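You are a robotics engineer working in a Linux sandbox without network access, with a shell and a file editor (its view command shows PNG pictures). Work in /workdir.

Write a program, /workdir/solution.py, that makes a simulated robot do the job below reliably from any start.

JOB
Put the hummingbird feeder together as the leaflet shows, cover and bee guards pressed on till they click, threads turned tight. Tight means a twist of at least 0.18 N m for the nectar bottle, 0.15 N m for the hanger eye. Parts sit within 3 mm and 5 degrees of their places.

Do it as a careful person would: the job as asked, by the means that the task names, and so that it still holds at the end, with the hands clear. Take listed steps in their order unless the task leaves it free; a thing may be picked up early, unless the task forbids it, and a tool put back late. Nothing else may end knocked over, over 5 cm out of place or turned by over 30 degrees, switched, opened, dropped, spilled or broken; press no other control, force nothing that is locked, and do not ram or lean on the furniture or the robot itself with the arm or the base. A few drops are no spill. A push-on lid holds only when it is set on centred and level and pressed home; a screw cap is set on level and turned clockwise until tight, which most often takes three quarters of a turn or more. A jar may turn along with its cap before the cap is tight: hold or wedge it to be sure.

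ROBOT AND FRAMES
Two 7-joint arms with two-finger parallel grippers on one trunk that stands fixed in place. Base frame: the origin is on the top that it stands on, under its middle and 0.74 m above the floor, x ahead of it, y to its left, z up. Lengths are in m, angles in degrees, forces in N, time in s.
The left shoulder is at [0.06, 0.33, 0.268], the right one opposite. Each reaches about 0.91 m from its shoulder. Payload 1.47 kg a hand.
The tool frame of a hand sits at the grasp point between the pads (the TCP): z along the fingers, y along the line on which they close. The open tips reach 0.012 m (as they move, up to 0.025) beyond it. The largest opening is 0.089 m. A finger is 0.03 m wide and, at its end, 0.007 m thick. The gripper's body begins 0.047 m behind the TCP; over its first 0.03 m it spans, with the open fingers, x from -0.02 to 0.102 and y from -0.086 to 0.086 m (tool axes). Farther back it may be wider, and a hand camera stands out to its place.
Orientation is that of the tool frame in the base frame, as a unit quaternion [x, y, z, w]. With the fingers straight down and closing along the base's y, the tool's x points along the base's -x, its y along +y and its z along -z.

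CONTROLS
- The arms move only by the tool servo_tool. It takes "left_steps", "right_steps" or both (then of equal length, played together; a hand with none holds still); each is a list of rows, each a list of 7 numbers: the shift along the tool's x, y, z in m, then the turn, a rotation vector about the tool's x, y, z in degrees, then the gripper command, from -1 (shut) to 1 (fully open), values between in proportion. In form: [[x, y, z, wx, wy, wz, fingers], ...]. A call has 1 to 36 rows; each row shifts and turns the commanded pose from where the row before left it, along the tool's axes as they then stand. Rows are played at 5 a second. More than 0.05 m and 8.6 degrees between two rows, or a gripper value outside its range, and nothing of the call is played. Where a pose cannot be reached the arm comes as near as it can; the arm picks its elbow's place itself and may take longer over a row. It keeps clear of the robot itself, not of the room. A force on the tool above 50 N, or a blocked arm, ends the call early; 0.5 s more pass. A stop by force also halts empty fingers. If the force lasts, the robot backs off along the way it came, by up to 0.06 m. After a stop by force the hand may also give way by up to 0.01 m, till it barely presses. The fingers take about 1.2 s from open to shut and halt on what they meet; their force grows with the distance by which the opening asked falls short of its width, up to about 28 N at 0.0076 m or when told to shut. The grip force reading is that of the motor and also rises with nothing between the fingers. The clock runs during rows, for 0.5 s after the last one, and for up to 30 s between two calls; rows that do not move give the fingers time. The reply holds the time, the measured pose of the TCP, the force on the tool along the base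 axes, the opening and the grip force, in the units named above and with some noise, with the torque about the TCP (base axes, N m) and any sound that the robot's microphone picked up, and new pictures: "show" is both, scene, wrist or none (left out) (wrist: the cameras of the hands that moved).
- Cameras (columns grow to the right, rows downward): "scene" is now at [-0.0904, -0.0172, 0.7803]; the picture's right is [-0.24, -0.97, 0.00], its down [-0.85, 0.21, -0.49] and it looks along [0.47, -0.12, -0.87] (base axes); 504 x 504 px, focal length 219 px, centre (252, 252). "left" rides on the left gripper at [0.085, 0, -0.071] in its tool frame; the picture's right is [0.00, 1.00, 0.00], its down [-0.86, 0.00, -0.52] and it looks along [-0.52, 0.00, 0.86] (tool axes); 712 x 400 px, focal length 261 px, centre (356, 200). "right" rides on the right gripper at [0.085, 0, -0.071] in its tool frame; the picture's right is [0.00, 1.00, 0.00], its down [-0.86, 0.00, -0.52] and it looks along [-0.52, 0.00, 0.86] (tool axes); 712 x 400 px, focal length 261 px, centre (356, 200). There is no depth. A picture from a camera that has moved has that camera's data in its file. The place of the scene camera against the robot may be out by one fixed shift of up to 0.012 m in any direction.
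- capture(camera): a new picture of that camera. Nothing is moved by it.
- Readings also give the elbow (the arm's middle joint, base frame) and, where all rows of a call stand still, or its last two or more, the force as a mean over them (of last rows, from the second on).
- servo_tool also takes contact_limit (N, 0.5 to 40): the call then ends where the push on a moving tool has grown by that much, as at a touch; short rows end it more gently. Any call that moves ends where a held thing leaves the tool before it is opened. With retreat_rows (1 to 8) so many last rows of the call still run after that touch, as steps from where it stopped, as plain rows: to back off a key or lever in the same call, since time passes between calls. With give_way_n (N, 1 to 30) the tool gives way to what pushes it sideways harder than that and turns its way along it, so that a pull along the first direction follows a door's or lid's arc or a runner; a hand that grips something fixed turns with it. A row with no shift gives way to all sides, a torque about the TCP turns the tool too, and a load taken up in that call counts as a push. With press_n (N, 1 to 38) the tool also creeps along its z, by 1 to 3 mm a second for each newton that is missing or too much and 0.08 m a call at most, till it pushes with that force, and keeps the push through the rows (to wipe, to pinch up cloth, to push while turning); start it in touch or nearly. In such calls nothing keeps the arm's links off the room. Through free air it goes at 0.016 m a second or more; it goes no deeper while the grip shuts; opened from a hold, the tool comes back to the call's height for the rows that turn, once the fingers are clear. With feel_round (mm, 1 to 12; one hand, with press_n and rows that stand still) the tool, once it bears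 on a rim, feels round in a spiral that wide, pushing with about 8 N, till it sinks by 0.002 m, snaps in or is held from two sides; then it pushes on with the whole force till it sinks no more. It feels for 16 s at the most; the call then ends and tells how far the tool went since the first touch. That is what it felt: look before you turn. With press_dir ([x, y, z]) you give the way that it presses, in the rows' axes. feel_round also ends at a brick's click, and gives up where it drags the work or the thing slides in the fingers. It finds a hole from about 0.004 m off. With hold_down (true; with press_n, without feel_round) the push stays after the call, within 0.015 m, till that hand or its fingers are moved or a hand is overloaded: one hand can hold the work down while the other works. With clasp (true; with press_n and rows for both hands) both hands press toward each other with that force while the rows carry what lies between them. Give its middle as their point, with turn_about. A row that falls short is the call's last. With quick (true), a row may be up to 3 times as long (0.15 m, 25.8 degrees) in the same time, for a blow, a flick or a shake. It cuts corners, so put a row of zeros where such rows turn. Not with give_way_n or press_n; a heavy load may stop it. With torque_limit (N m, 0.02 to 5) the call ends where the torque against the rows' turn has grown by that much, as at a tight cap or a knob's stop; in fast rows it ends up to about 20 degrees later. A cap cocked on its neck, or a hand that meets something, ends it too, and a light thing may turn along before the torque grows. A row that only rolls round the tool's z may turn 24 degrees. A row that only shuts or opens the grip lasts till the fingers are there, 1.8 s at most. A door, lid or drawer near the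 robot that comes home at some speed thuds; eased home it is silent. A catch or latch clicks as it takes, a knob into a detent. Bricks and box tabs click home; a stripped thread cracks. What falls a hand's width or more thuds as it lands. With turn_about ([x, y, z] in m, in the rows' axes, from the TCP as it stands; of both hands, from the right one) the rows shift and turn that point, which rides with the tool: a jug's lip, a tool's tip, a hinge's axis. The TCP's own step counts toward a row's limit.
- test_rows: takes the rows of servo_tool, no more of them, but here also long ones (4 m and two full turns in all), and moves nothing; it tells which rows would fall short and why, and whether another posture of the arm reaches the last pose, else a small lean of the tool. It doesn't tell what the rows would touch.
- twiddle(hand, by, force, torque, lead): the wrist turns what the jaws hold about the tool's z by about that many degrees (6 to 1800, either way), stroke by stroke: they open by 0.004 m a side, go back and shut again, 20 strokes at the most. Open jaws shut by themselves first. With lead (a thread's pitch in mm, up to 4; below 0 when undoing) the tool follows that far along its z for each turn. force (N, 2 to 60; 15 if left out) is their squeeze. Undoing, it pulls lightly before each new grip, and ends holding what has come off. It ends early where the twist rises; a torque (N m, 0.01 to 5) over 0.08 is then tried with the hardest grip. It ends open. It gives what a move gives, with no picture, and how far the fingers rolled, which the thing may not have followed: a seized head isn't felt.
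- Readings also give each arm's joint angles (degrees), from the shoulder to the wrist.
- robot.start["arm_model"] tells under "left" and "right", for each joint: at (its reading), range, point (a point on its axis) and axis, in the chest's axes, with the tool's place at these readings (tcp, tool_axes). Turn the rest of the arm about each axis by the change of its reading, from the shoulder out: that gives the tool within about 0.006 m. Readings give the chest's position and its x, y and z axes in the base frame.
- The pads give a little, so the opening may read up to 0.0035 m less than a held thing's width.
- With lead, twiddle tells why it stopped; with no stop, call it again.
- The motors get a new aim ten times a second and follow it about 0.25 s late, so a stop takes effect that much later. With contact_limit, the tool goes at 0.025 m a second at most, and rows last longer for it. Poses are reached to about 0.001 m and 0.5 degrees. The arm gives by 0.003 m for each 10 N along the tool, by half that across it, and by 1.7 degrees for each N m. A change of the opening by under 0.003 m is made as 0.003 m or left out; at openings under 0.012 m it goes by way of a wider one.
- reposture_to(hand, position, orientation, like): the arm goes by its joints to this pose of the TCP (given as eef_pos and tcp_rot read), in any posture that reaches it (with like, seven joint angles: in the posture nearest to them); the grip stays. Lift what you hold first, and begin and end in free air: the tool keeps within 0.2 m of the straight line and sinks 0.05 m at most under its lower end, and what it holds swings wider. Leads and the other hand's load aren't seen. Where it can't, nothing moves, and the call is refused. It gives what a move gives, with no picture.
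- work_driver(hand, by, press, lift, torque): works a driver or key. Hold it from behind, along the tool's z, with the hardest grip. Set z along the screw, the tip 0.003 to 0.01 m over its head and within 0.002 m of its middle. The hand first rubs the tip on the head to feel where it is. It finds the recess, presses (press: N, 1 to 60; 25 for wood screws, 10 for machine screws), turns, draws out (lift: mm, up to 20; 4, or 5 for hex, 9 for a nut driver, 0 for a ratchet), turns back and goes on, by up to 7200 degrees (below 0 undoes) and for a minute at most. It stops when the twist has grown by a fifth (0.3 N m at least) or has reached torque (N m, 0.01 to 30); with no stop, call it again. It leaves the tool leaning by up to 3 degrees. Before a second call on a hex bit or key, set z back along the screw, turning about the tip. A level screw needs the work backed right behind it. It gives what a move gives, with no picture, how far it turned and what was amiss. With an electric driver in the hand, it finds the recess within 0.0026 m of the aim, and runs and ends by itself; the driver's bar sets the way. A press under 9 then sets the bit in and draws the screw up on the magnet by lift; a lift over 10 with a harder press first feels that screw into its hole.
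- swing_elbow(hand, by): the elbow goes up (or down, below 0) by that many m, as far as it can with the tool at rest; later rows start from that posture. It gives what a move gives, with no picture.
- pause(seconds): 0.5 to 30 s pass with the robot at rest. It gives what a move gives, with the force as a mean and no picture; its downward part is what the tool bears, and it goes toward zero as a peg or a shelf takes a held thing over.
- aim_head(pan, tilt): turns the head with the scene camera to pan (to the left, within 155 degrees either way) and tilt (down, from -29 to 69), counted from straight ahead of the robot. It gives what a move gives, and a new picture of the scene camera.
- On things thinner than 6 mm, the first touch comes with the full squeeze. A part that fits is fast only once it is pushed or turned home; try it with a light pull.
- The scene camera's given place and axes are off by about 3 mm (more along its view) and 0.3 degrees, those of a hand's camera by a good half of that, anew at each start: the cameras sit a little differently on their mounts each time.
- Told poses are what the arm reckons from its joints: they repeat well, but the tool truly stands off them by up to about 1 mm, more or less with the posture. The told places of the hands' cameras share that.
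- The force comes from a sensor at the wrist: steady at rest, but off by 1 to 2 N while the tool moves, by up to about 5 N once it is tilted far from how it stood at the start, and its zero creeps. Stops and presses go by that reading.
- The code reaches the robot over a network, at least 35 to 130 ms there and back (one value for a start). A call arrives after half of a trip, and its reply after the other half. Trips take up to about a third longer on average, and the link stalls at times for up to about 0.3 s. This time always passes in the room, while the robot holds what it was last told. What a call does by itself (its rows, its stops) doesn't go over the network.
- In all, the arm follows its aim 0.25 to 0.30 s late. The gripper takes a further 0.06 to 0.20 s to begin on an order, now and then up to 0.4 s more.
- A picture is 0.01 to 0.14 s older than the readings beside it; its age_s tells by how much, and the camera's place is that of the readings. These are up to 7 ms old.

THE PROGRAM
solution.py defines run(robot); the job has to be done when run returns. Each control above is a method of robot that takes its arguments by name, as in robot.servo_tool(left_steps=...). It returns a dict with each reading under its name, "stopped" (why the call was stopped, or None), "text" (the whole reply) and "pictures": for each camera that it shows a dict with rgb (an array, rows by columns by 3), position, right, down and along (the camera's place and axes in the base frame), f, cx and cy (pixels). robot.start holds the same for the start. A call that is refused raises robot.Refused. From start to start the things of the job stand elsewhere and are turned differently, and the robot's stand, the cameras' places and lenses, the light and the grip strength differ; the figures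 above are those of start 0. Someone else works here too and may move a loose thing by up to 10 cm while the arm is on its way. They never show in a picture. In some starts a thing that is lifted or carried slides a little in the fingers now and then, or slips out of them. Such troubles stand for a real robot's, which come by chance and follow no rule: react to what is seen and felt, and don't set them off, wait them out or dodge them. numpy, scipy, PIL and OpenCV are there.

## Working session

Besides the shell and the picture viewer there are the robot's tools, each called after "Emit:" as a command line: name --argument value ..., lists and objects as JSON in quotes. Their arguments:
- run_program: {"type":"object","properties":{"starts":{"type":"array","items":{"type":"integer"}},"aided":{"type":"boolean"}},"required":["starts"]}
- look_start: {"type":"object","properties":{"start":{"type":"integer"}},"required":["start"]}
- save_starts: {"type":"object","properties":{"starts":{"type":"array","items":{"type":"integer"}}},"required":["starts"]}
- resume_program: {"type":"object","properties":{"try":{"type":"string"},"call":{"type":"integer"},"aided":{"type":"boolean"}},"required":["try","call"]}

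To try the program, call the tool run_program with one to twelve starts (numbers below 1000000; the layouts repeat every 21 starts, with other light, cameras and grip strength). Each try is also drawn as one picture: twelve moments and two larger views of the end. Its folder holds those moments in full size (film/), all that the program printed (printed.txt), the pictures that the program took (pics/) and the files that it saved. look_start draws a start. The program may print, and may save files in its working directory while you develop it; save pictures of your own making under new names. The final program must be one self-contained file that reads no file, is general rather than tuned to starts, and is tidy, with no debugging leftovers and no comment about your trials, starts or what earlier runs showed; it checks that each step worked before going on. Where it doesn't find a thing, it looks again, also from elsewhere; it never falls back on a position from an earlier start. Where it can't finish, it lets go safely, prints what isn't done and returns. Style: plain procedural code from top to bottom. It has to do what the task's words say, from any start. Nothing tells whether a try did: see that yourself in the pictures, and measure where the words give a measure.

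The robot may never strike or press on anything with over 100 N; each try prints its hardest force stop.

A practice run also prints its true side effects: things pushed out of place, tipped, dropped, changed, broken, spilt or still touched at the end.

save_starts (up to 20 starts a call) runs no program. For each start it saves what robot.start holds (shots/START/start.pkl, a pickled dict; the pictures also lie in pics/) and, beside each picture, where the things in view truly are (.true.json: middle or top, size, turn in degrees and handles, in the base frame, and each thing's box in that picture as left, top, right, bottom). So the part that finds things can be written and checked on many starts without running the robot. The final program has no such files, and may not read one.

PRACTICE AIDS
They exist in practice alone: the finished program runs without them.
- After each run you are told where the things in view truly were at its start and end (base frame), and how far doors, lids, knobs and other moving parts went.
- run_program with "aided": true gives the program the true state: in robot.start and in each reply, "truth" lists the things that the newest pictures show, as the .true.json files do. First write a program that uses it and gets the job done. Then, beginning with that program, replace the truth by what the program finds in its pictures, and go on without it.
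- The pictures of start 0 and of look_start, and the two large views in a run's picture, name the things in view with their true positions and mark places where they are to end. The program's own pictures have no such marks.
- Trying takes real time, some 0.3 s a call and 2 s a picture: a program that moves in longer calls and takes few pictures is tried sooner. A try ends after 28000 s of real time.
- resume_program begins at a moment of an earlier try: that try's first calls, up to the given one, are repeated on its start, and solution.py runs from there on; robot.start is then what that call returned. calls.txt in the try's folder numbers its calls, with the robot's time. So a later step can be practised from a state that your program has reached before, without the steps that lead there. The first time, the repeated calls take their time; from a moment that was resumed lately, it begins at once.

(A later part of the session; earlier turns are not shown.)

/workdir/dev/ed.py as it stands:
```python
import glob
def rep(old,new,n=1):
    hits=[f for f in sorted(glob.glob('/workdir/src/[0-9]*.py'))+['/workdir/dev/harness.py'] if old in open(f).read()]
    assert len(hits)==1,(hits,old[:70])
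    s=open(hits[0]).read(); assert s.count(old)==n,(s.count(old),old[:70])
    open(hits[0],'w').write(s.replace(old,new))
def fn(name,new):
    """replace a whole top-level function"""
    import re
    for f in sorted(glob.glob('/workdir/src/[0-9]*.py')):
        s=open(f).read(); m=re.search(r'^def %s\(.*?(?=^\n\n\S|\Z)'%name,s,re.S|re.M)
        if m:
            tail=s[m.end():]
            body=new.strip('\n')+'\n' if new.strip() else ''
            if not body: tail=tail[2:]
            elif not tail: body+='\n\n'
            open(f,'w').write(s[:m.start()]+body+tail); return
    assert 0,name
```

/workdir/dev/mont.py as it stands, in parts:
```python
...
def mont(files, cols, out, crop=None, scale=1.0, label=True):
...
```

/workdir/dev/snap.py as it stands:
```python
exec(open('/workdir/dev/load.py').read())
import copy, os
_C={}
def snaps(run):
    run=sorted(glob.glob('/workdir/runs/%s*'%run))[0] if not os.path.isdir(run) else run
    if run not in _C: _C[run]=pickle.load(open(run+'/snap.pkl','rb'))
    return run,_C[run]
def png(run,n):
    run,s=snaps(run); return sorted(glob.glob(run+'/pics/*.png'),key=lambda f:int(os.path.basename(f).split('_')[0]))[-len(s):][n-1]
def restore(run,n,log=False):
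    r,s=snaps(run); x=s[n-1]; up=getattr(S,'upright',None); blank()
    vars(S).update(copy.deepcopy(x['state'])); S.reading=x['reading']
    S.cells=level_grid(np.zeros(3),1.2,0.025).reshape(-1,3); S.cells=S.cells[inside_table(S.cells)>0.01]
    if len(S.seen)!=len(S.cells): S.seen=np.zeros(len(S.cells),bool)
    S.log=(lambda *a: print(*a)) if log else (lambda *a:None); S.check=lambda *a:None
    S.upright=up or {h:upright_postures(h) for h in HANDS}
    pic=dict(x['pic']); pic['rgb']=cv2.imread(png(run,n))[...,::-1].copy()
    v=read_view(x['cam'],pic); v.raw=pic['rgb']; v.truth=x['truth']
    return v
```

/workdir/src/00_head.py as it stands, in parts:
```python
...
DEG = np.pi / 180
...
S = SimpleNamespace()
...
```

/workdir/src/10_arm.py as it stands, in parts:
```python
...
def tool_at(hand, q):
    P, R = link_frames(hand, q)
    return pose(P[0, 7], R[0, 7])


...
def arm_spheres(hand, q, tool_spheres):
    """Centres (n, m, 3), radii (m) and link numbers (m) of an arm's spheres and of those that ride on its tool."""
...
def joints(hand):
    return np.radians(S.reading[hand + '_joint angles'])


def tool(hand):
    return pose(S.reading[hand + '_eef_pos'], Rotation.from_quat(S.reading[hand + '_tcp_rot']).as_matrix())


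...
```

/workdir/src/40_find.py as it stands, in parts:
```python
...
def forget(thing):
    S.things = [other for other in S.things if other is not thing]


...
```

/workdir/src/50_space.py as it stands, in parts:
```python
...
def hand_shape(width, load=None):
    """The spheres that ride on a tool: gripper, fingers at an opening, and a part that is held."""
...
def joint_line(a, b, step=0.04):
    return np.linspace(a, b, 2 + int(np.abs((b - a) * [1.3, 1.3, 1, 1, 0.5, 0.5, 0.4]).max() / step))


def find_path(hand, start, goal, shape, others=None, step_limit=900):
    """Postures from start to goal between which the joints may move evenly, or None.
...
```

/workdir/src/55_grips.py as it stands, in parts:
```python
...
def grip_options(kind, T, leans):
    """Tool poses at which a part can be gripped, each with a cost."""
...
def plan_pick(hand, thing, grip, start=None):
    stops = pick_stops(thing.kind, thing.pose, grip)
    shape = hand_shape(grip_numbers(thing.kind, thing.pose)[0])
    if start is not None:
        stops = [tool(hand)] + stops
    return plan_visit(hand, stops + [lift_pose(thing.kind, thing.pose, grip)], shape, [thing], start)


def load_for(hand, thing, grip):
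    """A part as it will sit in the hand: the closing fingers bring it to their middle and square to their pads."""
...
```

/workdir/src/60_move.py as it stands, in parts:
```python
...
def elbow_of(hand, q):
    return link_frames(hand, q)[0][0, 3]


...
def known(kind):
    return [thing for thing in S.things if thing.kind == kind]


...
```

Emit:
run_program --starts '[84,85,86,87,88,89,90,91,92,93,94,95]' --aided true

```text
start 84: the program ran to its end; ended at 208 s after 156 calls; force stops 0; side effects: none; picture: runs/019_start84/film.png
truly, at the start (base frame, m): feeder basin middle [0.509, -0.17, 0.017], turned 33.0 degrees; perch ring middle [0.288, -0.11, 0.006], turned -87.0 degrees; feeder flower middle [0.156, -0.229, 0.004], turned 169.0 degrees; feeder flower middle [0.36, -0.286, 0.004], turned 151.0 degrees; feeder flower middle [0.265, -0.281, 0.004], turned 80.0 degrees; feeder flower middle [0.552, -0.028, 0.004], turned 5.0 degrees; ant moat middle [0.039, -0.171, 0.007], turned -146.0 degrees; feeder cover middle [0.768, -0.245, 0.018], turned 148.0 degrees; bee guard middle [0.422, -0.308, 0.007], turned 10.0 degrees; bee guard middle [0.505, -0.011, 0.007], turned 177.0 degrees; bee guard middle [0.927, -0.304, 0.007], turned -139.0 degrees; bee guard middle [0.647, -0.177, 0.007], turned 167.0 degrees; bee guard middle [0.522, -0.333, 0.007], turned -23.0 degrees; nectar bottle middle [0.655, 0.048, 0.026], turned -119.0 degrees; hanger eye middle [0.781, -0.028, 0.011], turned -66.0 degrees; leaflet middle [0.28, 0.132, 0.133], turned 5.0 degrees
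truly, at the end (base frame, m): feeder basin middle [0.511, -0.171, 0.017], turned 33.0 degrees; perch ring middle [0.511, -0.17, 0.014], turned -92.0 degrees; feeder flower middle [0.156, -0.229, 0.004], turned 169.0 degrees; feeder flower middle [0.265, -0.377, 0.004], turned 72.0 degrees; feeder flower middle [0.36, -0.286, 0.004], turned 151.0 degrees; feeder flower middle [0.265, -0.281, 0.004], turned 80.0 degrees; feeder flower middle [0.552, -0.028, 0.004], turned 5.0 degrees; ant moat middle [0.039, -0.171, 0.007], turned -146.0 degrees; feeder cover middle [0.599, -0.186, 0.037], turned -108.0 degrees; bee guard middle [0.422, -0.308, 0.007], turned 10.0 degrees; bee guard middle [0.505, -0.011, 0.007], turned 177.0 degrees; bee guard middle [0.703, -0.157, 0.007], turned 164.0 degrees; bee guard middle [0.522, -0.333, 0.007], turned -23.0 degrees; nectar bottle middle [0.655, 0.048, 0.026], turned -119.0 degrees; hanger eye middle [0.781, -0.028, 0.011], turned -66.0 degrees; leaflet middle [0.28, 0.132, 0.133], turned 5.0 degrees
Setback: the cover is not where it was.
Setback: the fingers came down on something at the cover.
Setback: the fingers came down on something at the cover.
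Setback: the fingers came down on something at the cover.
Setback: the fingers came down on something at the cover.
Setback: the fingers came down on something at the cover.
Setback: the fingers came down on something at the cover.
Setback: the fingers came down on something at the cover.
Setback: the fingers came down on something at the cover.
Setback: the fingers came down on something at the cover.
Not done: cover, flower, flower, flower, flower, flower, guard, guard, guard, guard, guard, bottle, moat, eye
t 208.4 calls 156 pics 39 cpu 22

start 85: the program ran to its end; ended at 173 s after 123 calls; force stops 0; side effects: feeder cover is still touched; picture: runs/019_start85/film.png
truly, at the start (base frame, m): feeder basin middle [0.313, -0.165, 0.017], turned 45.0 degrees; perch ring middle [0.445, -0.325, 0.006], turned 15.0 degrees; feeder flower middle [0.59, -0.229, 0.004], turned 142.0 degrees; feeder flower middle [0.516, -0.16, 0.004], turned -122.0 degrees; feeder flower middle [0.491, -0.536, 0.004], turned -96.0 degrees; feeder flower middle [0.421, 0.015, 0.004], turned 114.0 degrees; feeder flower middle [0.213, -0.238, 0.004], turned -117.0 degrees; ant moat middle [0.615, -0.551, 0.007], turned -27.0 degrees; feeder cover middle [0.085, -0.146, 0.018], turned -46.0 degrees; bee guard middle [0.277, 0.167, 0.007], turned 31.0 degrees; bee guard middle [0.251, 0.097, 0.007], turned -14.0 degrees; bee guard middle [0.321, 0.139, 0.007], turned 89.0 degrees; bee guard middle [0.374, 0.034, 0.007], turned 8.0 degrees; nectar bottle middle [0.081, 0.167, 0.026], turned 99.0 degrees; hanger eye middle [0.292, 0.021, 0.011], turned -141.0 degrees
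truly, at the end (base frame, m): feeder basin middle [0.314, -0.165, 0.017], turned 45.0 degrees; perch ring middle [0.315, -0.165, 0.014], turned 29.0 degrees; feeder flower middle [0.213, -0.238, 0.004], turned -117.0 degrees; feeder cover middle [0.087, -0.154, 0.018], turned -46.0 degrees; nectar bottle middle [0.081, 0.167, 0.026], turned 99.0 degrees; leaflet middle [0.247, -0.546, 0.133], turned 130.0 degrees
Setback: the fingers came down on something at the cover.
Setback: the fingers came down on something at the cover.
Setback: the fingers came down on something at the cover.
Setback: the fingers came down on something at the cover.
Setback: the fingers came down on something at the cover.
Setback: the fingers came down on something at the cover.
Setback: the fingers came down on something at the cover.
Setback: the fingers came down on something at the cover.
Setback: the fingers came down on something at the cover.
Setback: the fingers came down on something at the cover.
Not done: cover, flower, flower, flower, flower, flower, guard, guard, guard, guard, guard, bottle, moat, eye
t 173.0 calls 123 pics 27 cpu 13

start 86: the program ran to its end; ended at 189 s after 115 calls; force stops 0; side effects: feeder cover is still touched; picture: runs/019_start86/film.png
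truly, at the start (base frame, m): feeder basin middle [0.349, 0.042, 0.017], turned -158.0 degrees; perch ring middle [0.642, 0.122, 0.006], turned 170.0 degrees; feeder flower middle [0.739, 0.353, 0.004], turned -77.0 degrees; feeder flower middle [0.801, 0.056, 0.004], turned 178.0 degrees; feeder flower middle [0.647, 0.286, 0.004], turned 136.0 degrees; feeder flower middle [0.505, 0.213, 0.004], turned -12.0 degrees; feeder flower middle [0.322, 0.251, 0.004], turned 14.0 degrees; ant moat middle [0.876, 0.193, 0.007], turned -107.0 degrees; feeder cover middle [0.131, 0.168, 0.018], turned -95.0 degrees; bee guard middle [0.51, 0.278, 0.007], turned -34.0 degrees; bee guard middle [0.385, 0.238, 0.007], turned -28.0 degrees; bee guard middle [0.376, 0.157, 0.007], turned 72.0 degrees; nectar bottle middle [0.24, 0.249, 0.026], turned 93.0 degrees; leaflet middle [0.698, -0.158, 0.133], turned -175.0 degrees
truly, at the end (base frame, m): feeder basin middle [0.349, 0.042, 0.017], turned -158.0 degrees; perch ring middle [0.349, 0.042, 0.014], turned 56.0 degrees; feeder flower middle [0.505, 0.213, 0.004], turned -12.0 degrees; ant moat middle [0.876, 0.193, 0.007], turned -107.0 degrees; feeder cover middle [0.128, 0.17, 0.018], turned -95.0 degrees; bee guard middle [0.376, 0.157, 0.007], turned 72.0 degrees; nectar bottle middle [0.24, 0.249, 0.026], turned 93.0 degrees; hanger eye middle [0.194, 0.383, 0.011], turned -95.0 degrees
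Setback: the fingers came down on something at the cover.
Setback: the fingers came down on something at the cover.
Setback: the fingers came down on something at the cover.
Setback: the fingers came down on something at the cover.
Setback: the fingers came down on something at the cover.
Setback: the fingers came down on something at the cover.
Setback: the fingers came down on something at the cover.
Setback: the fingers came down on something at the cover.
Setback: the fingers came down on something at the cover.
Setback: the fingers came down on something at the cover.
Not done: cover, flower, flower, flower, flower, flower, guard, guard, guard, guard, guard, bottle, moat, eye
t 189.1 calls 115 pics 24 cpu 30

start 87: the program ran to its end; ended at 297 s after 185 calls; force stops 0; side effects: none; picture: runs/019_start87/film.png
truly, at the start (base frame, m): feeder basin middle [0.213, -0.46, 0.017], turned -147.0 degrees; perch ring middle [0.291, -0.127, 0.006], turned -160.0 degrees; feeder flower middle [-0.017, -0.201, 0.004], turned -123.0 degrees; feeder flower middle [0.055, -0.206, 0.004], turned 166.0 degrees; feeder flower middle [0.174, -0.238, 0.004], turned -11.0 degrees; feeder flower middle [0.129, -0.052, 0.004], turned -179.0 degrees; feeder flower middle [0.306, -0.346, 0.004], turned -160.0 degrees; ant moat middle [0.092, 0.057, 0.007], turned 51.0 degrees; feeder cover middle [0.474, -0.274, 0.018], turned -165.0 degrees; bee guard middle [0.604, -0.327, 0.007], turned -18.0 degrees; bee guard middle [0.621, -0.384, 0.007], turned -19.0 degrees; bee guard middle [0.513, -0.481, 0.007], turned 41.0 degrees; bee guard middle [0.346, -0.51, 0.007], turned -71.0 degrees; bee guard middle [0.407, -0.504, 0.007], turned -138.0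 degrees; nectar bottle middle [0.697, -0.621, 0.026], turned -161.0 degrees; hanger eye middle [0.492, -0.742, 0.011], turned -78.0 degrees
truly, at the end (base frame, m): feeder basin middle [0.5, -0.6, 0.017], turned -77.0 degrees; perch ring middle [0.5, -0.6, 0.014], turned 174.0 degrees; feeder flower middle [-0.017, -0.201, 0.004], turned -123.0 degrees; feeder flower middle [0.055, -0.206, 0.004], turned 166.0 degrees; feeder flower middle [0.174, -0.238, 0.004], turned -11.0 degrees; feeder flower middle [0.477, -0.561, 0.042], turned 134.0 degrees; feeder flower middle [0.306, -0.346, 0.004], turned -160.0 degrees; ant moat middle [0.092, 0.057, 0.007], turned 51.0 degrees; feeder cover middle [0.5, -0.6, 0.041], turned 174.0 degrees; bee guard middle [0.604, -0.327, 0.007], turned -18.0 degrees; bee guard middle [0.621, -0.384, 0.007], turned -19.0 degrees; bee guard middle [0.346, -0.51, 0.007], turned -71.0 degrees; nectar bottle middle [0.697, -0.621, 0.026], turned -161.0 degrees; hanger eye middle [0.492, -0.742, 0.011], turned -78.0 degrees; leaflet middle [0.497, 0.057, 0.133], turned -39.0 degrees
Setback: the fingers came down on something at the cover.
Setback: the fingers came down on something at the cover.
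Setback: the cover needs another grip.
Setback: the right arm cannot make room.
Setback: the right arm cannot make room.
Setback: the right arm cannot make room.
Setback: the right arm cannot make room.
Setback: the right arm cannot make room.
Setback: the right arm cannot make room.
Setback: the right arm cannot make room.
Setback: the right arm cannot make room.
Setback: the right arm cannot make room.
Setback: the right arm cannot make room.
Not done: flower, flower, flower, flower, guard, guard, guard, guard, guard, bottle, moat, eye
t 297.1 calls 185 pics 34 cpu 36

start 88: the program ran to its end; ended at 460 s after 317 calls; force stops 0; side effects: feeder guard is still touched; picture: runs/019_start88/film.png
truly, at the start (base frame, m): feeder basin middle [0.32, -0.088, 0.017], turned 134.0 degrees; perch ring middle [0.427, -0.294, 0.006], turned -148.0 degrees; feeder flower middle [0.664, -0.265, 0.004], turned 24.0 degrees; feeder flower middle [0.567, -0.056, 0.004], turned -57.0 degrees; feeder flower middle [0.458, -0.108, 0.004], turned -86.0 degrees; feeder flower middle [0.726, -0.419, 0.004], turned 29.0 degrees; feeder flower middle [0.229, -0.022, 0.004], turned -10.0 degrees; ant moat middle [0.615, -0.177, 0.007], turned -89.0 degrees; feeder cover middle [0.138, -0.184, 0.018], turned 173.0 degrees; bee guard middle [0.533, -0.016, 0.007], turned 169.0 degrees; nectar bottle middle [-0.055, 0.245, 0.026], turned -154.0 degrees; hanger eye middle [0.263, 0.095, 0.011], turned -145.0 degrees; leaflet middle [0.288, -0.502, 0.133], turned 138.0 degrees
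truly, at the end (base frame, m): feeder basin middle [0.32, -0.09, 0.017], turned 135.0 degrees; perch ring middle [0.32, -0.089, 0.014], turned -65.0 degrees; feeder flower middle [0.298, -0.131, 0.042], turned 110.0 degrees; feeder flower middle [0.314, -0.045, 0.042], turned -107.0 degrees; feeder flower middle [0.361, -0.07, 0.042], turned -105.0 degrees; feeder flower middle [0.351, -0.124, 0.042], turned -166.0 degrees; feeder flower middle [0.275, -0.081, 0.042], turned 42.0 degrees; ant moat middle [0.615, -0.177, 0.007], turned -89.0 degrees; feeder cover middle [0.32, -0.09, 0.041], turned -137.0 degrees; bee guard middle [0.298, -0.13, 0.053], turned 134.0 degrees; bee guard middle [0.361, -0.07, 0.053], turned 75.0 degrees; bee guard middle [0.07, -0.053, 0.083], turned -96.0 degrees; bee guard middle [0.352, -0.123, 0.053], turned 177.0 degrees; bee guard middle [0.275, -0.081, 0.053], turned -64.0 degrees; nectar bottle middle [-0.055, 0.245, 0.026], turned -154.0 degrees; hanger eye middle [0.263, 0.095, 0.011], turned -145.0 degrees
Setback: the flower needs another grip.
Setback: the grip on the guard is 0 mm wide.
Setback: no free way for the left arm.
Setback: no free way for the left arm.
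Setback: no free way for the left arm.
Setback: no free way for the left arm.
Setback: no free way for the left arm.
Setback: no free way for the left arm.
Setback: no free way for the left arm.
Setback: no free way for the left arm.
Setback: no free way for the left arm.
Setback: no free way for the left arm.
Not done: guard, bottle, moat, eye
t 459.7 calls 317 pics 49 cpu 67

start 89: the program ran to its end; ended at 851 s after 552 calls; force stops 0; side effects: none; picture: runs/019_start89/film.png
truly, at the start (base frame, m): feeder basin middle [0.56, -0.054, 0.017], turned -71.0 degrees; perch ring middle [0.508, -0.335, 0.006], turned 142.0 degrees; feeder flower middle [0.802, -0.264, 0.004], turned -55.0 degrees; feeder flower middle [0.787, -0.344, 0.004], turned -92.0 degrees; feeder flower middle [0.688, -0.388, 0.004], turned 16.0 degrees; feeder flower middle [0.584, -0.215, 0.004], turned 49.0 degrees; feeder flower middle [0.681, -0.203, 0.004], turned 102.0 degrees; ant moat middle [0.783, -0.488, 0.007], turned 17.0 degrees; feeder cover middle [0.3, 0.027, 0.018], turned 140.0 degrees; bee guard middle [0.467, 0.084, 0.007], turned -89.0 degrees; bee guard middle [0.254, 0.152, 0.007], turned 21.0 degrees; bee guard middle [0.403, 0.063, 0.007], turned 138.0 degrees; bee guard middle [0.306, 0.233, 0.007], turned 16.0 degrees; nectar bottle middle [0.373, -0.139, 0.026], turned 49.0 degrees; hanger eye middle [0.232, -0.153, 0.011], turned 93.0 degrees; leaflet middle [0.295, -0.525, 0.133], turned 148.0 degrees
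truly, at the end (base frame, m): feeder basin middle [0.563, -0.058, 0.017], turned -86.0 degrees; perch ring middle [0.563, -0.058, 0.014], turned 86.0 degrees; feeder flower middle [0.517, -0.055, 0.042], turned -17.0 degrees; feeder flower middle [0.546, -0.102, 0.042], turned -13.0 degrees; feeder flower middle [0.602, -0.034, 0.042], turned -174.0 degrees; feeder flower middle [0.552, -0.014, 0.042], turned 44.0 degrees; feeder flower middle [0.599, -0.088, 0.042], turned 128.0 degrees; ant moat middle [0.564, -0.058, 0.18], turned 60.0 degrees; feeder cover middle [0.563, -0.058, 0.041], turned 158.0 degrees; bee guard middle [0.546, -0.101, 0.053], turned -105.0 degrees; bee guard middle [0.552, -0.014, 0.053], turned 5.0 degrees; bee guard middle [0.602, -0.034, 0.053], turned 99.0 degrees; bee guard middle [0.599, -0.088, 0.053], turned -1.0 degrees; bee guard middle [0.518, -0.055, 0.053], turned -174.0 degrees; nectar bottle middle [0.563, -0.058, 0.113], turned 36.0 degrees; hanger eye middle [0.563, -0.058, 0.204], turned -84.0 degrees
The feeder is assembled.
t 850.4 calls 552 pics 70 cpu 31

start 90: the program ran to its end; ended at 828 s after 479 calls; force stops 0; side effects: none; picture: runs/019_start90/film.png
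truly, at the start (base frame, m): feeder basin middle [0.331, -0.176, 0.017], turned 123.0 degrees; perch ring middle [0.495, -0.322, 0.006], turned 135.0 degrees; feeder flower middle [0.499, -0.103, 0.004], turned 65.0 degrees; feeder flower middle [0.799, -0.394, 0.004], turned -22.0 degrees; feeder flower middle [0.599, -0.138, 0.004], turned -160.0 degrees; feeder flower middle [0.665, -0.206, 0.004], turned 40.0 degrees; feeder flower middle [0.696, -0.358, 0.004], turned -112.0 degrees; ant moat middle [0.617, -0.454, 0.007], turned 171.0 degrees; feeder cover middle [0.27, 0.062, 0.018], turned -44.0 degrees; bee guard middle [0.483, 0.017, 0.007], turned 80.0 degrees; bee guard middle [0.376, 0.017, 0.007], turned 50.0 degrees; nectar bottle middle [0.162, -0.121, 0.026], turned -130.0 degrees; hanger eye middle [0.094, 0.137, 0.011], turned -139.0 degrees; leaflet middle [0.352, -0.517, 0.133], turned 134.0 degrees
truly, at the end (base frame, m): feeder basin middle [0.33, -0.182, 0.017], turned 116.0 degrees; perch ring middle [0.33, -0.181, 0.014], turned 117.0 degrees; feeder flower middle [0.376, -0.189, 0.042], turned 145.0 degrees; feeder flower middle [0.351, -0.141, 0.042], turned 162.0 degrees; feeder flower middle [0.298, -0.149, 0.042], turned 142.0 degrees; feeder flower middle [0.29, -0.203, 0.042], turned 78.0 degrees; feeder flower middle [0.338, -0.227, 0.042], turned -53.0 degrees; ant moat middle [0.331, -0.182, 0.18], turned -164.0 degrees; feeder cover middle [0.33, -0.182, 0.041], turned -99.0 degrees; bee guard middle [0.29, -0.203, 0.053], turned -100.0 degrees; bee guard middle [0.338, -0.227, 0.053], turned -11.0 degrees; bee guard middle [0.376, -0.189, 0.053], turned 71.0 degrees; bee guard middle [0.298, -0.149, 0.053], turned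 94.0 degrees; bee guard middle [0.351, -0.141, 0.053], turned 60.0 degrees; nectar bottle middle [0.33, -0.182, 0.113], turned -9.0 degrees; hanger eye middle [0.094, 0.137, 0.011], turned -139.0 degrees
Setback: the grip on the guard is 0 mm wide.
Setback: the left arm did not reach its posture: None.
Setback: the left arm did not get through: None.
Setback: no free way for the right arm.
Setback: no free way for the right arm.
Setback: no free way for the right arm.
Setback: no free way for the right arm.
Setback: no free way for the right arm.
Setback: no free way for the right arm.
Setback: no free way for the right arm.
Setback: no free way for the right arm.
Setback: no free way for the right arm.
Setback: no free way for the right arm.
Not done: eye
t 828.4 calls 479 pics 64 cpu 130

start 91: the program ran to its end; ended at 224 s after 136 calls; force stops 0; side effects: none; picture: runs/019_start91/film.png
truly, at the start (base frame, m): feeder basin middle [0.33, -0.115, 0.017], turned 42.0 degrees; perch ring middle [0.477, -0.354, 0.006], turned -40.0 degrees; feeder flower middle [0.632, -0.22, 0.004], turned 71.0 degrees; feeder flower middle [0.692, -0.259, 0.004], turned -85.0 degrees; feeder flower middle [0.393, 0.004, 0.004], turned -80.0 degrees; feeder flower middle [0.353, 0.106, 0.004], turned 179.0 degrees; feeder flower middle [0.521, -0.138, 0.004], turned -47.0 degrees; ant moat middle [0.594, -0.454, 0.007], turned 104.0 degrees; feeder cover middle [0.118, -0.174, 0.018], turned 143.0 degrees; bee guard middle [0.406, -0.212, 0.007], turned 99.0 degrees; nectar bottle middle [0.282, 0.01, 0.026], turned 50.0 degrees; hanger eye middle [0.22, 0.1, 0.011], turned -13.0 degrees; leaflet middle [0.315, -0.556, 0.133], turned 139.0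 degrees
truly, at the end (base frame, m): feeder basin middle [0.33, -0.117, 0.017], turned 43.0 degrees; perch ring middle [0.33, -0.117, 0.014], turned -14.0 degrees; feeder flower middle [0.375, -0.11, 0.042], turned -118.0 degrees; feeder flower middle [0.297, -0.149, 0.042], turned 101.0 degrees; ant moat middle [0.594, -0.454, 0.007], turned 104.0 degrees; feeder cover middle [0.33, -0.117, 0.041], turned 134.0 degrees; bee guard middle [0.207, 0.022, 0.007], turned 95.0 degrees; bee guard middle [0.406, -0.212, 0.007], turned 99.0 degrees; bee guard middle [0.067, -0.067, 0.007], turned 160.0 degrees; nectar bottle middle [0.282, 0.01, 0.026], turned 50.0 degrees; hanger eye middle [0.22, 0.1, 0.011], turned -13.0 degrees; leaflet middle [0.315, -0.556, 0.133], turned 139.0 degrees
Setback: no free way for the right arm.
Setback: no free way for the right arm.
Setback: no free way for the right arm.
Setback: no free way for the right arm.
Setback: no free way for the right arm.
Setback: no free way for the right arm.
Setback: no free way for the right arm.
Setback: no free way for the right arm.
Setback: no free way for the right arm.
Setback: no free way for the right arm.
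Not done: flower, flower, flower, guard, guard, guard, guard, guard, bottle, moat, eye
t 223.8 calls 136 pics 26 cpu 46

start 92: the program ran to its end; ended at 528 s after 349 calls; force stops 0; side effects: none; picture: runs/019_start92/film.png
truly, at the start (base frame, m): feeder basin middle [0.44, 0.153, 0.017], turned -171.0 degrees; perch ring middle [0.654, 0.11, 0.006], turned -105.0 degrees; feeder flower middle [0.626, 0.341, 0.004], turned -38.0 degrees; feeder flower middle [0.814, 0.214, 0.004], turned -112.0 degrees; feeder flower middle [0.535, 0.265, 0.004], turned 117.0 degrees; feeder flower middle [0.738, 0.3, 0.004], turned -36.0 degrees; feeder flower middle [0.34, 0.357, 0.004], turned 114.0 degrees; ant moat middle [0.864, 0.29, 0.007], turned 93.0 degrees; feeder cover middle [0.232, 0.192, 0.018], turned -3.0 degrees; bee guard middle [0.412, 0.261, 0.007], turned 141.0 degrees; bee guard middle [0.335, 0.304, 0.007], turned -169.0 degrees; nectar bottle middle [0.168, 0.009, 0.026], turned 6.0 degrees; hanger eye middle [0.294, -0.033, 0.011], turned -126.0 degrees; leaflet middle [0.579, -0.209, 0.133], turned 166.0 degrees
truly, at the end (base frame, m): feeder basin middle [0.439, 0.155, 0.017], turned -170.0 degrees; perch ring middle [0.439, 0.156, 0.014], turned 33.0 degrees; feeder flower middle [0.415, 0.194, 0.042], turned 5.0 degrees; feeder flower middle [0.469, 0.19, 0.042], turned -67.0 degrees; feeder flower middle [0.394, 0.144, 0.042], turned 136.0 degrees; feeder flower middle [0.435, 0.109, 0.042], turned 4.0 degrees; feeder flower middle [0.481, 0.138, 0.042], turned 7.0 degrees; ant moat middle [0.864, 0.29, 0.007], turned 93.0 degrees; feeder cover middle [0.439, 0.155, 0.041], turned 32.0 degrees; bee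 guard middle [0.435, 0.109, 0.053], turned 120.0 degrees; bee guard middle [0.415, 0.194, 0.053], turned -33.0 degrees; bee guard middle [0.481, 0.137, 0.053], turned -79.0 degrees; bee guard middle [0.394, 0.144, 0.053], turned 157.0 degrees; nectar bottle middle [0.168, 0.009, 0.026], turned 6.0 degrees; hanger eye middle [0.294, -0.033, 0.011], turned -126.0 degrees; leaflet middle [0.579, -0.209, 0.133], turned 166.0 degrees
Setback: the left arm did not reach its posture: None.
Setback: the left arm did not get through: None.
Setback: the guard is out of reach.
Setback: the guard is out of reach.
Setback: the guard is out of reach.
Setback: the guard is out of reach.
Setback: the guard is out of reach.
Setback: the guard is out of reach.
Setback: the guard is out of reach.
Setback: the guard is out of reach.
Setback: the guard is out of reach.
Setback: the guard is out of reach.
Not done: guard, bottle, moat, eye
t 528.1 calls 349 pics 52 cpu 61

start 93: the program ran to its end; ended at 858 s after 573 calls; force stops 0; side effects: none; picture: runs/019_start93/film.png
truly, at the start (base frame, m): feeder basin middle [0.411, 0.197, 0.017], turned 24.0 degrees; perch ring middle [0.62, 0.078, 0.006], turned 178.0 degrees; feeder flower middle [0.758, 0.119, 0.004], turned 118.0 degrees; feeder flower middle [0.757, 0.055, 0.004], turned -177.0 degrees; feeder flower middle [0.705, 0.339, 0.004], turned -175.0 degrees; feeder flower middle [0.49, 0.342, 0.004], turned 153.0 degrees; ant moat middle [0.692, 0.227, 0.007], turned 110.0 degrees; feeder cover middle [0.305, -0.075, 0.018], turned 4.0 degrees; nectar bottle middle [0.012, 0.205, 0.026], turned 143.0 degrees; hanger eye middle [0.105, -0.03, 0.011], turned 140.0 degrees; leaflet middle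 [0.661, -0.165, 0.133], turned 171.0 degrees
truly, at the end (base frame, m): feeder basin middle [0.414, 0.204, 0.017], turned 9.0 degrees; perch ring middle [0.414, 0.202, 0.014], turned -81.0 degrees; feeder flower middle [0.372, 0.221, 0.041], turned 104.0 degrees; feeder flower middle [0.418, 0.248, 0.041], turned 166.0 degrees; feeder flower middle [0.436, 0.162, 0.041], turned 174.0 degrees; feeder flower middle [0.382, 0.168, 0.041], turned -180.0 degrees; feeder flower middle [0.459, 0.211, 0.041], turned 103.0 degrees; ant moat middle [0.413, 0.203, 0.18], turned 126.0 degrees; feeder cover middle [0.414, 0.202, 0.04], turned -7.0 degrees; bee guard middle [0.382, 0.169, 0.052], turned -2.0 degrees; bee guard middle [0.372, 0.222, 0.052], turned 47.0 degrees; bee guard middle [0.436, 0.162, 0.052], turned 173.0 degrees; bee guard middle [0.459, 0.211, 0.052], turned -84.0 degrees; bee guard middle [0.419, 0.248, 0.052], turned 156.0 degrees; nectar bottle middle [0.414, 0.202, 0.113], turned 86.0 degrees; hanger eye middle [0.414, 0.202, 0.204], turned 127.0 degrees
Setback: the fingers came down on something at the cover.
Setback: the fingers came down on something at the cover.
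Setback: the fingers came down on something at the cover.
Setback: the moat slipped out of the fingers.
The feeder is assembled.
t 858.2 calls 573 pics 73 cpu 31

start 94: the program ran to its end; ended at 176 s after 100 calls; force stops 0; side effects: feeder cover is still touched; picture: runs/019_start94/film.png
truly, at the start (base frame, m): feeder basin middle [0.309, 0.127, 0.017], turned 174.0 degrees; perch ring middle [0.519, 0.132, 0.006], turned -178.0 degrees; feeder flower middle [0.598, 0.267, 0.004], turned 131.0 degrees; feeder flower middle [0.786, 0.218, 0.004], turned 38.0 degrees; feeder flower middle [0.426, 0.348, 0.004], turned 28.0 degrees; feeder flower middle [0.36, 0.247, 0.004], turned 88.0 degrees; feeder flower middle [0.758, 0.285, 0.004], turned 8.0 degrees; ant moat middle [0.669, 0.072, 0.007], turned -91.0 degrees; feeder cover middle [-0.11, 0.262, 0.018], turned -48.0 degrees; bee guard middle [0.278, 0.368, 0.007], turned 83.0 degrees; bee guard middle [0.267, 0.266, 0.007], turned -120.0 degrees; nectar bottle middle [-0.177, 0.059, 0.026], turned 90.0 degrees; hanger eye middle [0.151, 0.19, 0.011], turned -64.0 degrees; leaflet middle [0.497, -0.129, 0.133], turned 176.0 degrees
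truly, at the end (base frame, m): feeder basin middle [0.309, 0.127, 0.017], turned 174.0 degrees; perch ring middle [0.309, 0.127, 0.014], turned 124.0 degrees; feeder flower middle [0.598, 0.267, 0.004], turned 131.0 degrees; feeder flower middle [0.786, 0.218, 0.004], turned 38.0 degrees; feeder flower middle [0.426, 0.348, 0.004], turned 28.0 degrees; feeder flower middle [0.36, 0.247, 0.004], turned 88.0 degrees; feeder flower middle [0.758, 0.285, 0.004], turned 8.0 degrees; ant moat middle [0.669, 0.072, 0.007], turned -91.0 degrees; feeder cover middle [0.155, -0.039, 0.105], turned -87.0 degrees; bee guard middle [0.278, 0.368, 0.007], turned 83.0 degrees; bee guard middle [0.267, 0.266, 0.007], turned -120.0 degrees; bee guard middle [0.19, 0.28, 0.007], turned 154.0 degrees; nectar bottle middle [-0.177, 0.059, 0.026], turned 90.0 degrees; hanger eye middle [0.151, 0.19, 0.011], turned -64.0 degrees; leaflet middle [0.497, -0.129, 0.133], turned 176.0 degrees
Setback: the fingers came down on something at the cover.
Setback: the fingers came down on something at the cover.
Setback: the fingers came down on something at the cover.
Setback: the fingers came down on something at the cover.
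Setback: the fingers came down on something at the cover.
Setback: the fingers came down on something at the cover.
Setback: the right arm did not reach its posture: stopped (right hand): the arm was blocked (upper arm on something outside); the commanded pose is now the measured one.
Setback: no free way for the right arm.
Setback: no free way for the right arm.
Setback: no free way for the right arm.
Not done: cover, flower, flower, flower, flower, flower, guard, guard, guard, guard, guard, bottle, moat, eye
t 175.8 calls 100 pics 21 cpu 39

start 95: the program ran to its end; ended at 880 s after 575 calls; force stops 0; side effects: none; picture: runs/019_start95/film.png
truly, at the start (base frame, m): feeder basin middle [0.476, -0.186, 0.017], turned -19.0 degrees; perch ring middle [0.277, -0.114, 0.006], turned 5.0 degrees; feeder flower middle [0.309, -0.32, 0.004], turned 78.0 degrees; feeder flower middle [0.359, -0.38, 0.004], turned -50.0 degrees; feeder flower middle [0.448, -0.34, 0.004], turned -39.0 degrees; feeder flower middle [0.44, -0.062, 0.004], turned -50.0 degrees; feeder flower middle [0.205, -0.253, 0.004], turned 83.0 degrees; ant moat middle [0.078, -0.192, 0.007], turned -2.0 degrees; feeder cover middle [0.698, -0.036, 0.018], turned 99.0 degrees; bee guard middle [0.714, -0.241, 0.007], turned 80.0 degrees; bee guard middle [0.545, -0.362, 0.007], turned 94.0 degrees; bee guard middle [0.574, -0.064, 0.007], turned -162.0 degrees; bee guard middle [0.746, -0.143, 0.007], turned 91.0 degrees; bee guard middle [0.497, -0.343, 0.007], turned -31.0 degrees; nectar bottle middle [0.871, -0.058, 0.026], turned 78.0 degrees; hanger eye middle [0.619, -0.294, 0.011], turned -24.0 degrees
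truly, at the end (base frame, m): feeder basin middle [0.477, -0.181, 0.017], turned -51.0 degrees; perch ring middle [0.477, -0.181, 0.014], turned -74.0 degrees; feeder flower middle [0.505, -0.218, 0.042], turned 100.0 degrees; feeder flower middle [0.476, -0.135, 0.042], turned -42.0 degrees; feeder flower middle [0.433, -0.167, 0.042], turned -39.0 degrees; feeder flower middle [0.45, -0.218, 0.042], turned -104.0 degrees; feeder flower middle [0.521, -0.167, 0.042], turned -100.0 degrees; ant moat middle [0.477, -0.182, 0.18], turned 70.0 degrees; feeder cover middle [0.477, -0.181, 0.041], turned 73.0 degrees; bee guard middle [0.433, -0.168, 0.053], turned 3.0 degrees; bee guard middle [0.521, -0.166, 0.053], turned 41.0 degrees; bee guard middle [0.477, -0.135, 0.053], turned 145.0 degrees; bee guard middle [0.451, -0.219, 0.053], turned 146.0 degrees; bee guard middle [0.505, -0.218, 0.053], turned -50.0 degrees; nectar bottle middle [0.477, -0.181, 0.113], turned 149.0 degrees; hanger eye middle [0.477, -0.181, 0.204], turned 66.0 degrees
Setback: the grip on the bottle is 61 mm wide.
Setback: the grip on the bottle is 59 mm wide.
Setback: the grip on the bottle is 59 mm wide.
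Setback: the grip on the bottle is 58 mm wide.
Setback: the grip on the bottle is 58 mm wide.
Setback: the grip on the bottle is 58 mm wide.
The feeder is assembled.
t 879.6 calls 575 pics 70 cpu 51
```

```bash
cd /workdir
cat > dev/lg.sh <<'E'
#!/bin/bash
# lg.sh run from to
f=$(ls -d /workdir/runs/$1* | head -1)/log.txt
awk -v a=${2:-0} -v b=${3:-99999} '$1>=a && $1<=b' $f | grep -v -E "${4:-hover err|believed feeder|dots fit|feeder outline|> recover|TEXT heard: snap}" | cut -c1-${5:-170} | sed 's/  */ /g'
E
chmod +x dev/lg.sh; dev/lg.sh 019_start84 95 165; echo; dev/lg.sh 019_start94 95 | tail -22; echo; dev/lg.sh 019_start91 205 | head -14
```

```text
 98.1 c64 p19 load cover [-0.21,0.08,-1.14] [0.,0.01,0.] 0.831
 98.1 c64 p19 true-believed load (tool axes) [0.63,0.4,-0.66] tilt 0
 106.5 c69 p19 > pick_up cover [0.27,-0.15] right lean 0 cost 0.366 [41.5,-33.5,-2.2,157.9,-1.5,55.6,-139.5]
 108.2 c70 p19 > follow right 1 [41.5,-33.5,-2.2,157.9,-1.5,55.6,-139.5]
 110.0 c73 p20 examine cover (([284.7,-149.9] 0.0125 0.781))
 110.0 c73 p20 SETBACK the cover is not where it was
 110.0 c73 p20 > mount cover ========= 
 110.0 c73 p20 > search cover
 118.8 c77 p23 > follow left 1 [14.,8.4,0.,66.,0.,105.6,140.]
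 124.8 c82 p25 > follow left 1 [14.,-14.5,0.,91.6,0.,102.9,140.]
 129.1 c87 p27 > follow right 1 [84.,-38.,0.,128.3,0.,89.7,-140.]
 132.8 c91 p29 > shift cover
 132.8 c91 p29 > pick_up cover [0.53,-0.18] right lean 0 cost 0.126 [15.8,10.1,2.,115.4,-0.4,54.5,-144.]
 135.8 c92 p29 > follow right 1 [15.8,10.1,2.,115.4,-0.4,54.5,-144.]
 138.8 c95 p30 examine cover (([514.1,-172.1] 0.5 1))
 140.7 c98 p31 examine cover (([515.2,-173.] 0.469 1))
 144.9 c100 p31 SETBACK the fingers came down on something at the cover
 145.8 c101 p31 > mount cover ========= 
 145.8 c101 p31 > pick_up cover [0.52,-0.17] right lean 0 cost 0.662 [23.9,7.,-5.4,119.4,0.8,53.6,-138.]
 147.6 c102 p31 > follow right 1 [23.9,7.,-5.4,119.4,0.8,53.6,-138.]
 149.3 c105 p32 examine cover (([515.,-173.9] 0.669 1))
 152.9 c107 p32 SETBACK the fingers came down on something at the cover
 153.9 c108 p32 > mount cover ========= 
 153.9 c108 p32 > pick_up cover [0.51,-0.17] right lean 0 cost 0.654 [14.3,6.9,4.4,119.5,-0.7,53.6,-138.]
 155.6 c109 p32 > follow right 1 [14.3,6.9,4.4,119.5,-0.7,53.6,-138.]
 157.4 c112 p33 examine cover (([515.5,-173.8] 0.644 1))
 161.1 c114 p33 SETBACK the fingers came down on something at the cover
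 162.0 c115 p33 > mount cover ========= 
 162.0 c115 p33 > pick_up cover [0.52,-0.17] right lean 0 cost 0.654 [14.3,7.,4.4,119.4,-0.7,53.6,-138.]
 163.7 c116 p33 > follow right 1 [14.3,7.,4.4,119.4,-0.7,53.6,-138.]

 147.1 c82 p19 SETBACK the fingers came down on something at the cover
 148.1 c83 p19 > mount cover ========= 
 148.1 c83 p19 > pick_up cover [-0.11,0.26] right lean 0 cost 0.736 [92.3,33.7,18.,82.5,-10.9,65.5,-102.]
 150.3 c84 p19 > follow right 1 [92.3,33.7,18.,82.5,-10.9,65.5,-102.]
 152.9 c87 p20 examine cover (([-112.6,264.7] 1 0.972) ([-112.6,264.7] 1 0.972))
 157.8 c89 p20 SETBACK the fingers came down on something at the cover
 159.1 c90 p20 > mount cover ========= 
 159.1 c90 p20 > pick_up cover [-0.11,0.26] right lean 0 cost 0.66 [91.7,34.2,19.1,81.9,-11.6,65.8,-118.5]
 160.8 c91 p20 > follow right 1 [91.7,34.2,19.1,81.9,-11.6,65.8,-118.5]
 162.9 c94 p21 examine cover (([-112.9,264.8] 1 0.972) ([-112.9,264.8] 1 0.972))
 169.7 c97 p21 gripped cover w 48.9 tcp [-113.,264.5,42.] F 27.2
 172.1 c99 p21 > put_on cover right
 172.1 c99 p21 > follow right 2 [64.8,42.4,-0.4,66.6,0.1,71.,-115.5]
 172.1 c100 p21 STOP reposture_to stopped (right hand): the arm was blocked (upper arm on something outside); the commanded pose is now the measured one
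 175.8 c100 p21 SETBACK the right arm did not reach its posture: stopped (right hand): the arm was blocked (upper arm on something outside); the commanded pose is now the
 175.8 c100 p21 > set_down (right) True
 175.8 c100 p21 SETBACK no free way for the right arm
 175.8 c100 p21 > set_down (right) True
 175.8 c100 p21 SETBACK no free way for the right arm
 175.8 c100 p21 > set_down (right) True
 175.8 c100 p21 SETBACK no free way for the right arm
 175.8 c100 p21 END cpu 38.7

 205.4 c131 p26 SETBACK no free way for the right arm
 205.4 c131 p26 > mount flower ========= 
 205.4 c131 p26 > pick_up flower [0.69,-0.26] right lean 0 cost 0.881 [9.,44.3,-1.4,75.4,1.1,60.2,133.5]
 209.0 c132 p26 SETBACK no free way for the right arm
 209.0 c132 p26 > mount flower ========= 
 209.0 c132 p26 > pick_up flower [0.69,-0.26] right lean 0 cost 0.881 [9.,44.3,-1.4,75.4,1.1,60.2,133.5]
 212.7 c133 p26 SETBACK no free way for the right arm
 212.7 c133 p26 > mount flower ========= 
 212.7 c133 p26 > pick_up flower [0.69,-0.26] right lean 0 cost 0.881 [9.,44.3,-1.4,75.4,1.1,60.2,133.5]
 216.5 c134 p26 SETBACK no free way for the right arm
 216.5 c134 p26 > mount flower ========= 
 216.5 c134 p26 > pick_up flower [0.69,-0.26] right lean 0 cost 0.881 [9.,44.3,-1.4,75.4,1.1,60.2,133.5]
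 220.3 c135 p26 SETBACK no free way for the right arm
 220.3 c135 p26 > mount flower ========= 
```

```bash
cd /workdir; dev/lg.sh 019_start84 70 98; dev/lg.sh 019_start91 195 205;  python - <<'E'
exec(open('/workdir/dev/snap.py').read())
f=sorted(glob.glob('runs/019_start94/film/*')); print(f)
mont([png('019_start84',19),png('019_start84',20),png('019_start84',31)]+[cv2.resize(cv2.imread(x),None,fx=0.62,fy=0.62) for x in f[-1:]],2,'tmp/m.png')
E
```

```text
 76.0 c47 p16 home at 10.6
 80.5 c52 p17 shows ring 0.402
 80.5 c52 p17 > mount cover ========= 
 80.5 c52 p17 > shift cover
 80.5 c52 p17 > pick_up cover [0.77,-0.25] right lean 15 cost 0.453 [-1.,41.,2.9,72.9,11.8,57.5,-58.5]
 83.3 c53 p17 > follow right 1 [-1.,41.,2.9,72.9,11.8,57.5,-58.5]
 85.8 c56 p18 examine cover (([768.5,-245.3] 1 0.972) ([768.5,-245.3] 1 0.972))
 92.2 c59 p18 gripped cover w 48.8 tcp [765.4,-250.4,45.4] F 27.4
 94.3 c61 p18 > set_down (left right) True
 94.3 c61 p18 > follow right 1 [40.6,-18.1,-7.1,151.,6.9,59.7,-150.]
 197.9 c129 p26 SETBACK no free way for the right arm
 197.9 c129 p26 > mount flower ========= 
 197.9 c129 p26 > pick_up flower [0.69,-0.26] right lean 0 cost 0.881 [9.,44.3,-1.4,75.4,1.1,60.2,133.5]
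 201.7 c130 p26 SETBACK no free way for the right arm
 201.7 c130 p26 > mount flower ========= 
 201.7 c130 p26 > pick_up flower [0.69,-0.26] right lean 0 cost 0.881 [9.,44.3,-1.4,75.4,1.1,60.2,133.5]
['runs/019_start94/film/00_0s.png', 'runs/019_start94/film/01_6s.png', 'runs/019_start94/film/02_13s.png', 'runs/019_start94/film/03_32s.png', 'runs/019_start94/film/04_47s.png', 'runs/019_start94/film/05_64s.png', 'runs/019_start94/film/06_88s.png', 'runs/019_start94/film/07_102s.png', 'runs/019_start94/film/08_114s.png', 'runs/019_start94/film/09_137s.png', 'runs/019_start94/film/10_158s.png', 'runs/019_start94/film/11_176s.png']
```

View /workdir/tmp/m.png

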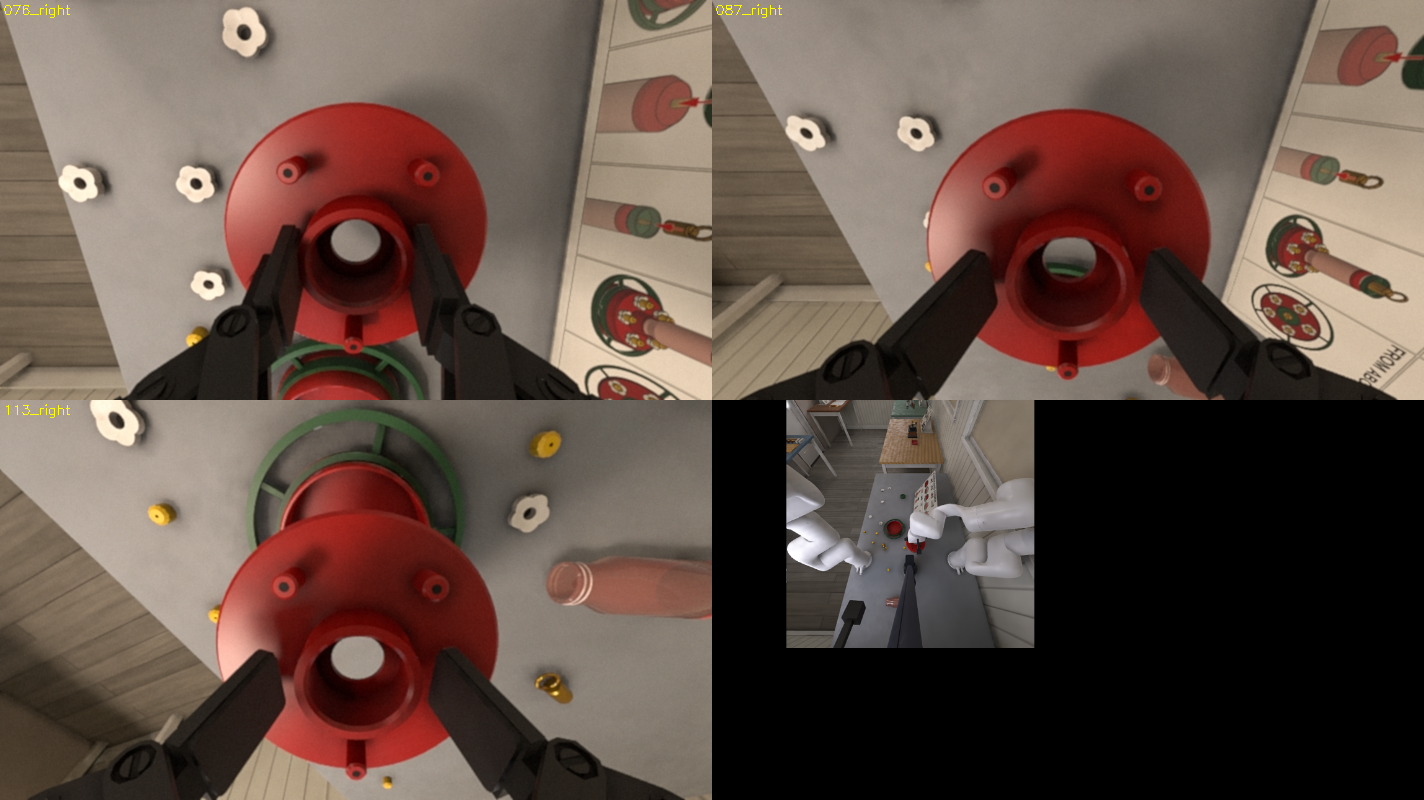

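```bash
cd /workdir; python - <<'E'
exec(open('/workdir/dev/snap.py').read())
v=restore('019_start94',21); print(S.table, S.walls, joints('right')/DEG, joints('left')/DEG)
f=sorted(glob.glob('runs/019_start94/film/*'))
mont([cv2.imread(x) for x in f[-2:]]+[cv2.imread(png('019_start94',2))],3,'tmp/m.png',scale=1.2)
th=known('cover')[0]
grip=min((o.tool for o in grip_options('cover',th.pose,[0])),key=lambda T:np.abs(T-tool('right'))[:3,:3].sum())
p=plan_pick('right',th,grip,joints('right')); q0=p.postures[-1]
S.held=load_for('right',th,grip); forget(th)
path=find_path('right',q0,np.radians([64.8,42.4,-0.4,66.6,0.1,71.,-115.5]),hand_shape(0.049,S.held))
for q in path: print(q/DEG, tool_at('right',q)[:3,3], elbow_of('right',q))
for q in joint_line(path[0],path[1],0.15):
    c,r,l=arm_spheres('right',q,hand_shape(0.049)); d=(c[0,:,:2]@S.table[:,:2].T+r[:,None]-S.table[:,2]); k=d.max(1).argmax(); print(q/DEG,d.max(0),l[k],c[0,k])
E
```

```text
[[ 1.     0.     0.675]
 [ 0.     1.     0.405]
 [-1.     0.     0.395]
 [-0.    -1.     0.435]] [0.735 0.567 0.455 0.495] [  89.8   34.7   21.8   81.8  -13.4   66.  -117.5] [141.4 -14.5  -1.1  91.6  -0.3 103.1 137.8]
[  88.69    37.231   22.969   86.303  -15.87    59.697 -115.5  ] [-0.113  0.265  0.117] [ 0.044 -0.114  0.472]
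[  70.     -28.904    0.     163.077    0.      45.827 -114.592] [ 0.156 -0.067  0.12 ] [ 0.027 -0.42   0.55 ]
[  64.8   42.4   -0.4   66.6    0.1   71.  -115.5] [0.345 0.267 0.164] [ 0.161 -0.116  0.449]
[  88.69    37.231   22.969   86.303  -15.87    59.697 -115.5  ] [-0.524 -0.088 -0.204 -0.05 ] 0 [ 0.085 -0.331  0.268]
[  86.991   31.219   20.88    93.282  -14.428   58.436 -115.417] [-0.516 -0.103 -0.234 -0.05 ] 0 [ 0.085 -0.331  0.268]
[  85.292   25.207   18.792  100.262  -12.985   57.175 -115.335] [-0.509 -0.122 -0.264 -0.049] 0 [ 0.085 -0.332  0.268]
[  83.593   19.195   16.704  107.241  -11.542   55.914 -115.252] [-0.504 -0.143 -0.294 -0.048] 0 [ 0.085 -0.333  0.268]
[  81.893   13.182   14.616  114.221  -10.099   54.653 -115.17 ] [-0.501 -0.168 -0.323 -0.047] 0 [ 0.085 -0.334  0.268]
[  80.194    7.17    12.528  121.2     -8.657   53.393 -115.087] [-0.5   -0.196 -0.33  -0.047] 0 [ 0.085 -0.334  0.268]
[  78.495    1.158   10.44   128.18    -7.214   52.132 -115.004] [-0.502 -0.227 -0.331 -0.046] 0 [ 0.084 -0.335  0.268]
[  76.796   -4.855    8.352  135.159   -5.771   50.871 -114.922] [-0.501 -0.26  -0.331 -0.039] 1 [ 0.056 -0.346  0.457]
[  75.097  -10.867    6.264  142.138   -4.328   49.61  -114.839] [-0.485 -0.295 -0.332 -0.018] 2 [ 0.044 -0.367  0.5  ]
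[  73.398  -16.879    4.176  149.118   -2.886   48.349 -114.757] [-0.472 -0.331 -0.33   0.005] 2 [ 0.037 -0.39   0.494]
[  71.699  -22.892    2.088  156.097   -1.443   47.088 -114.674] [-0.464 -0.367 -0.326  0.026] 2 [ 0.028 -0.411  0.486]
[  70.     -28.904    0.     163.077    0.      45.827 -114.592] [-0.461 -0.402 -0.323  0.053] 3 [ 0.088 -0.442  0.55 ]
```

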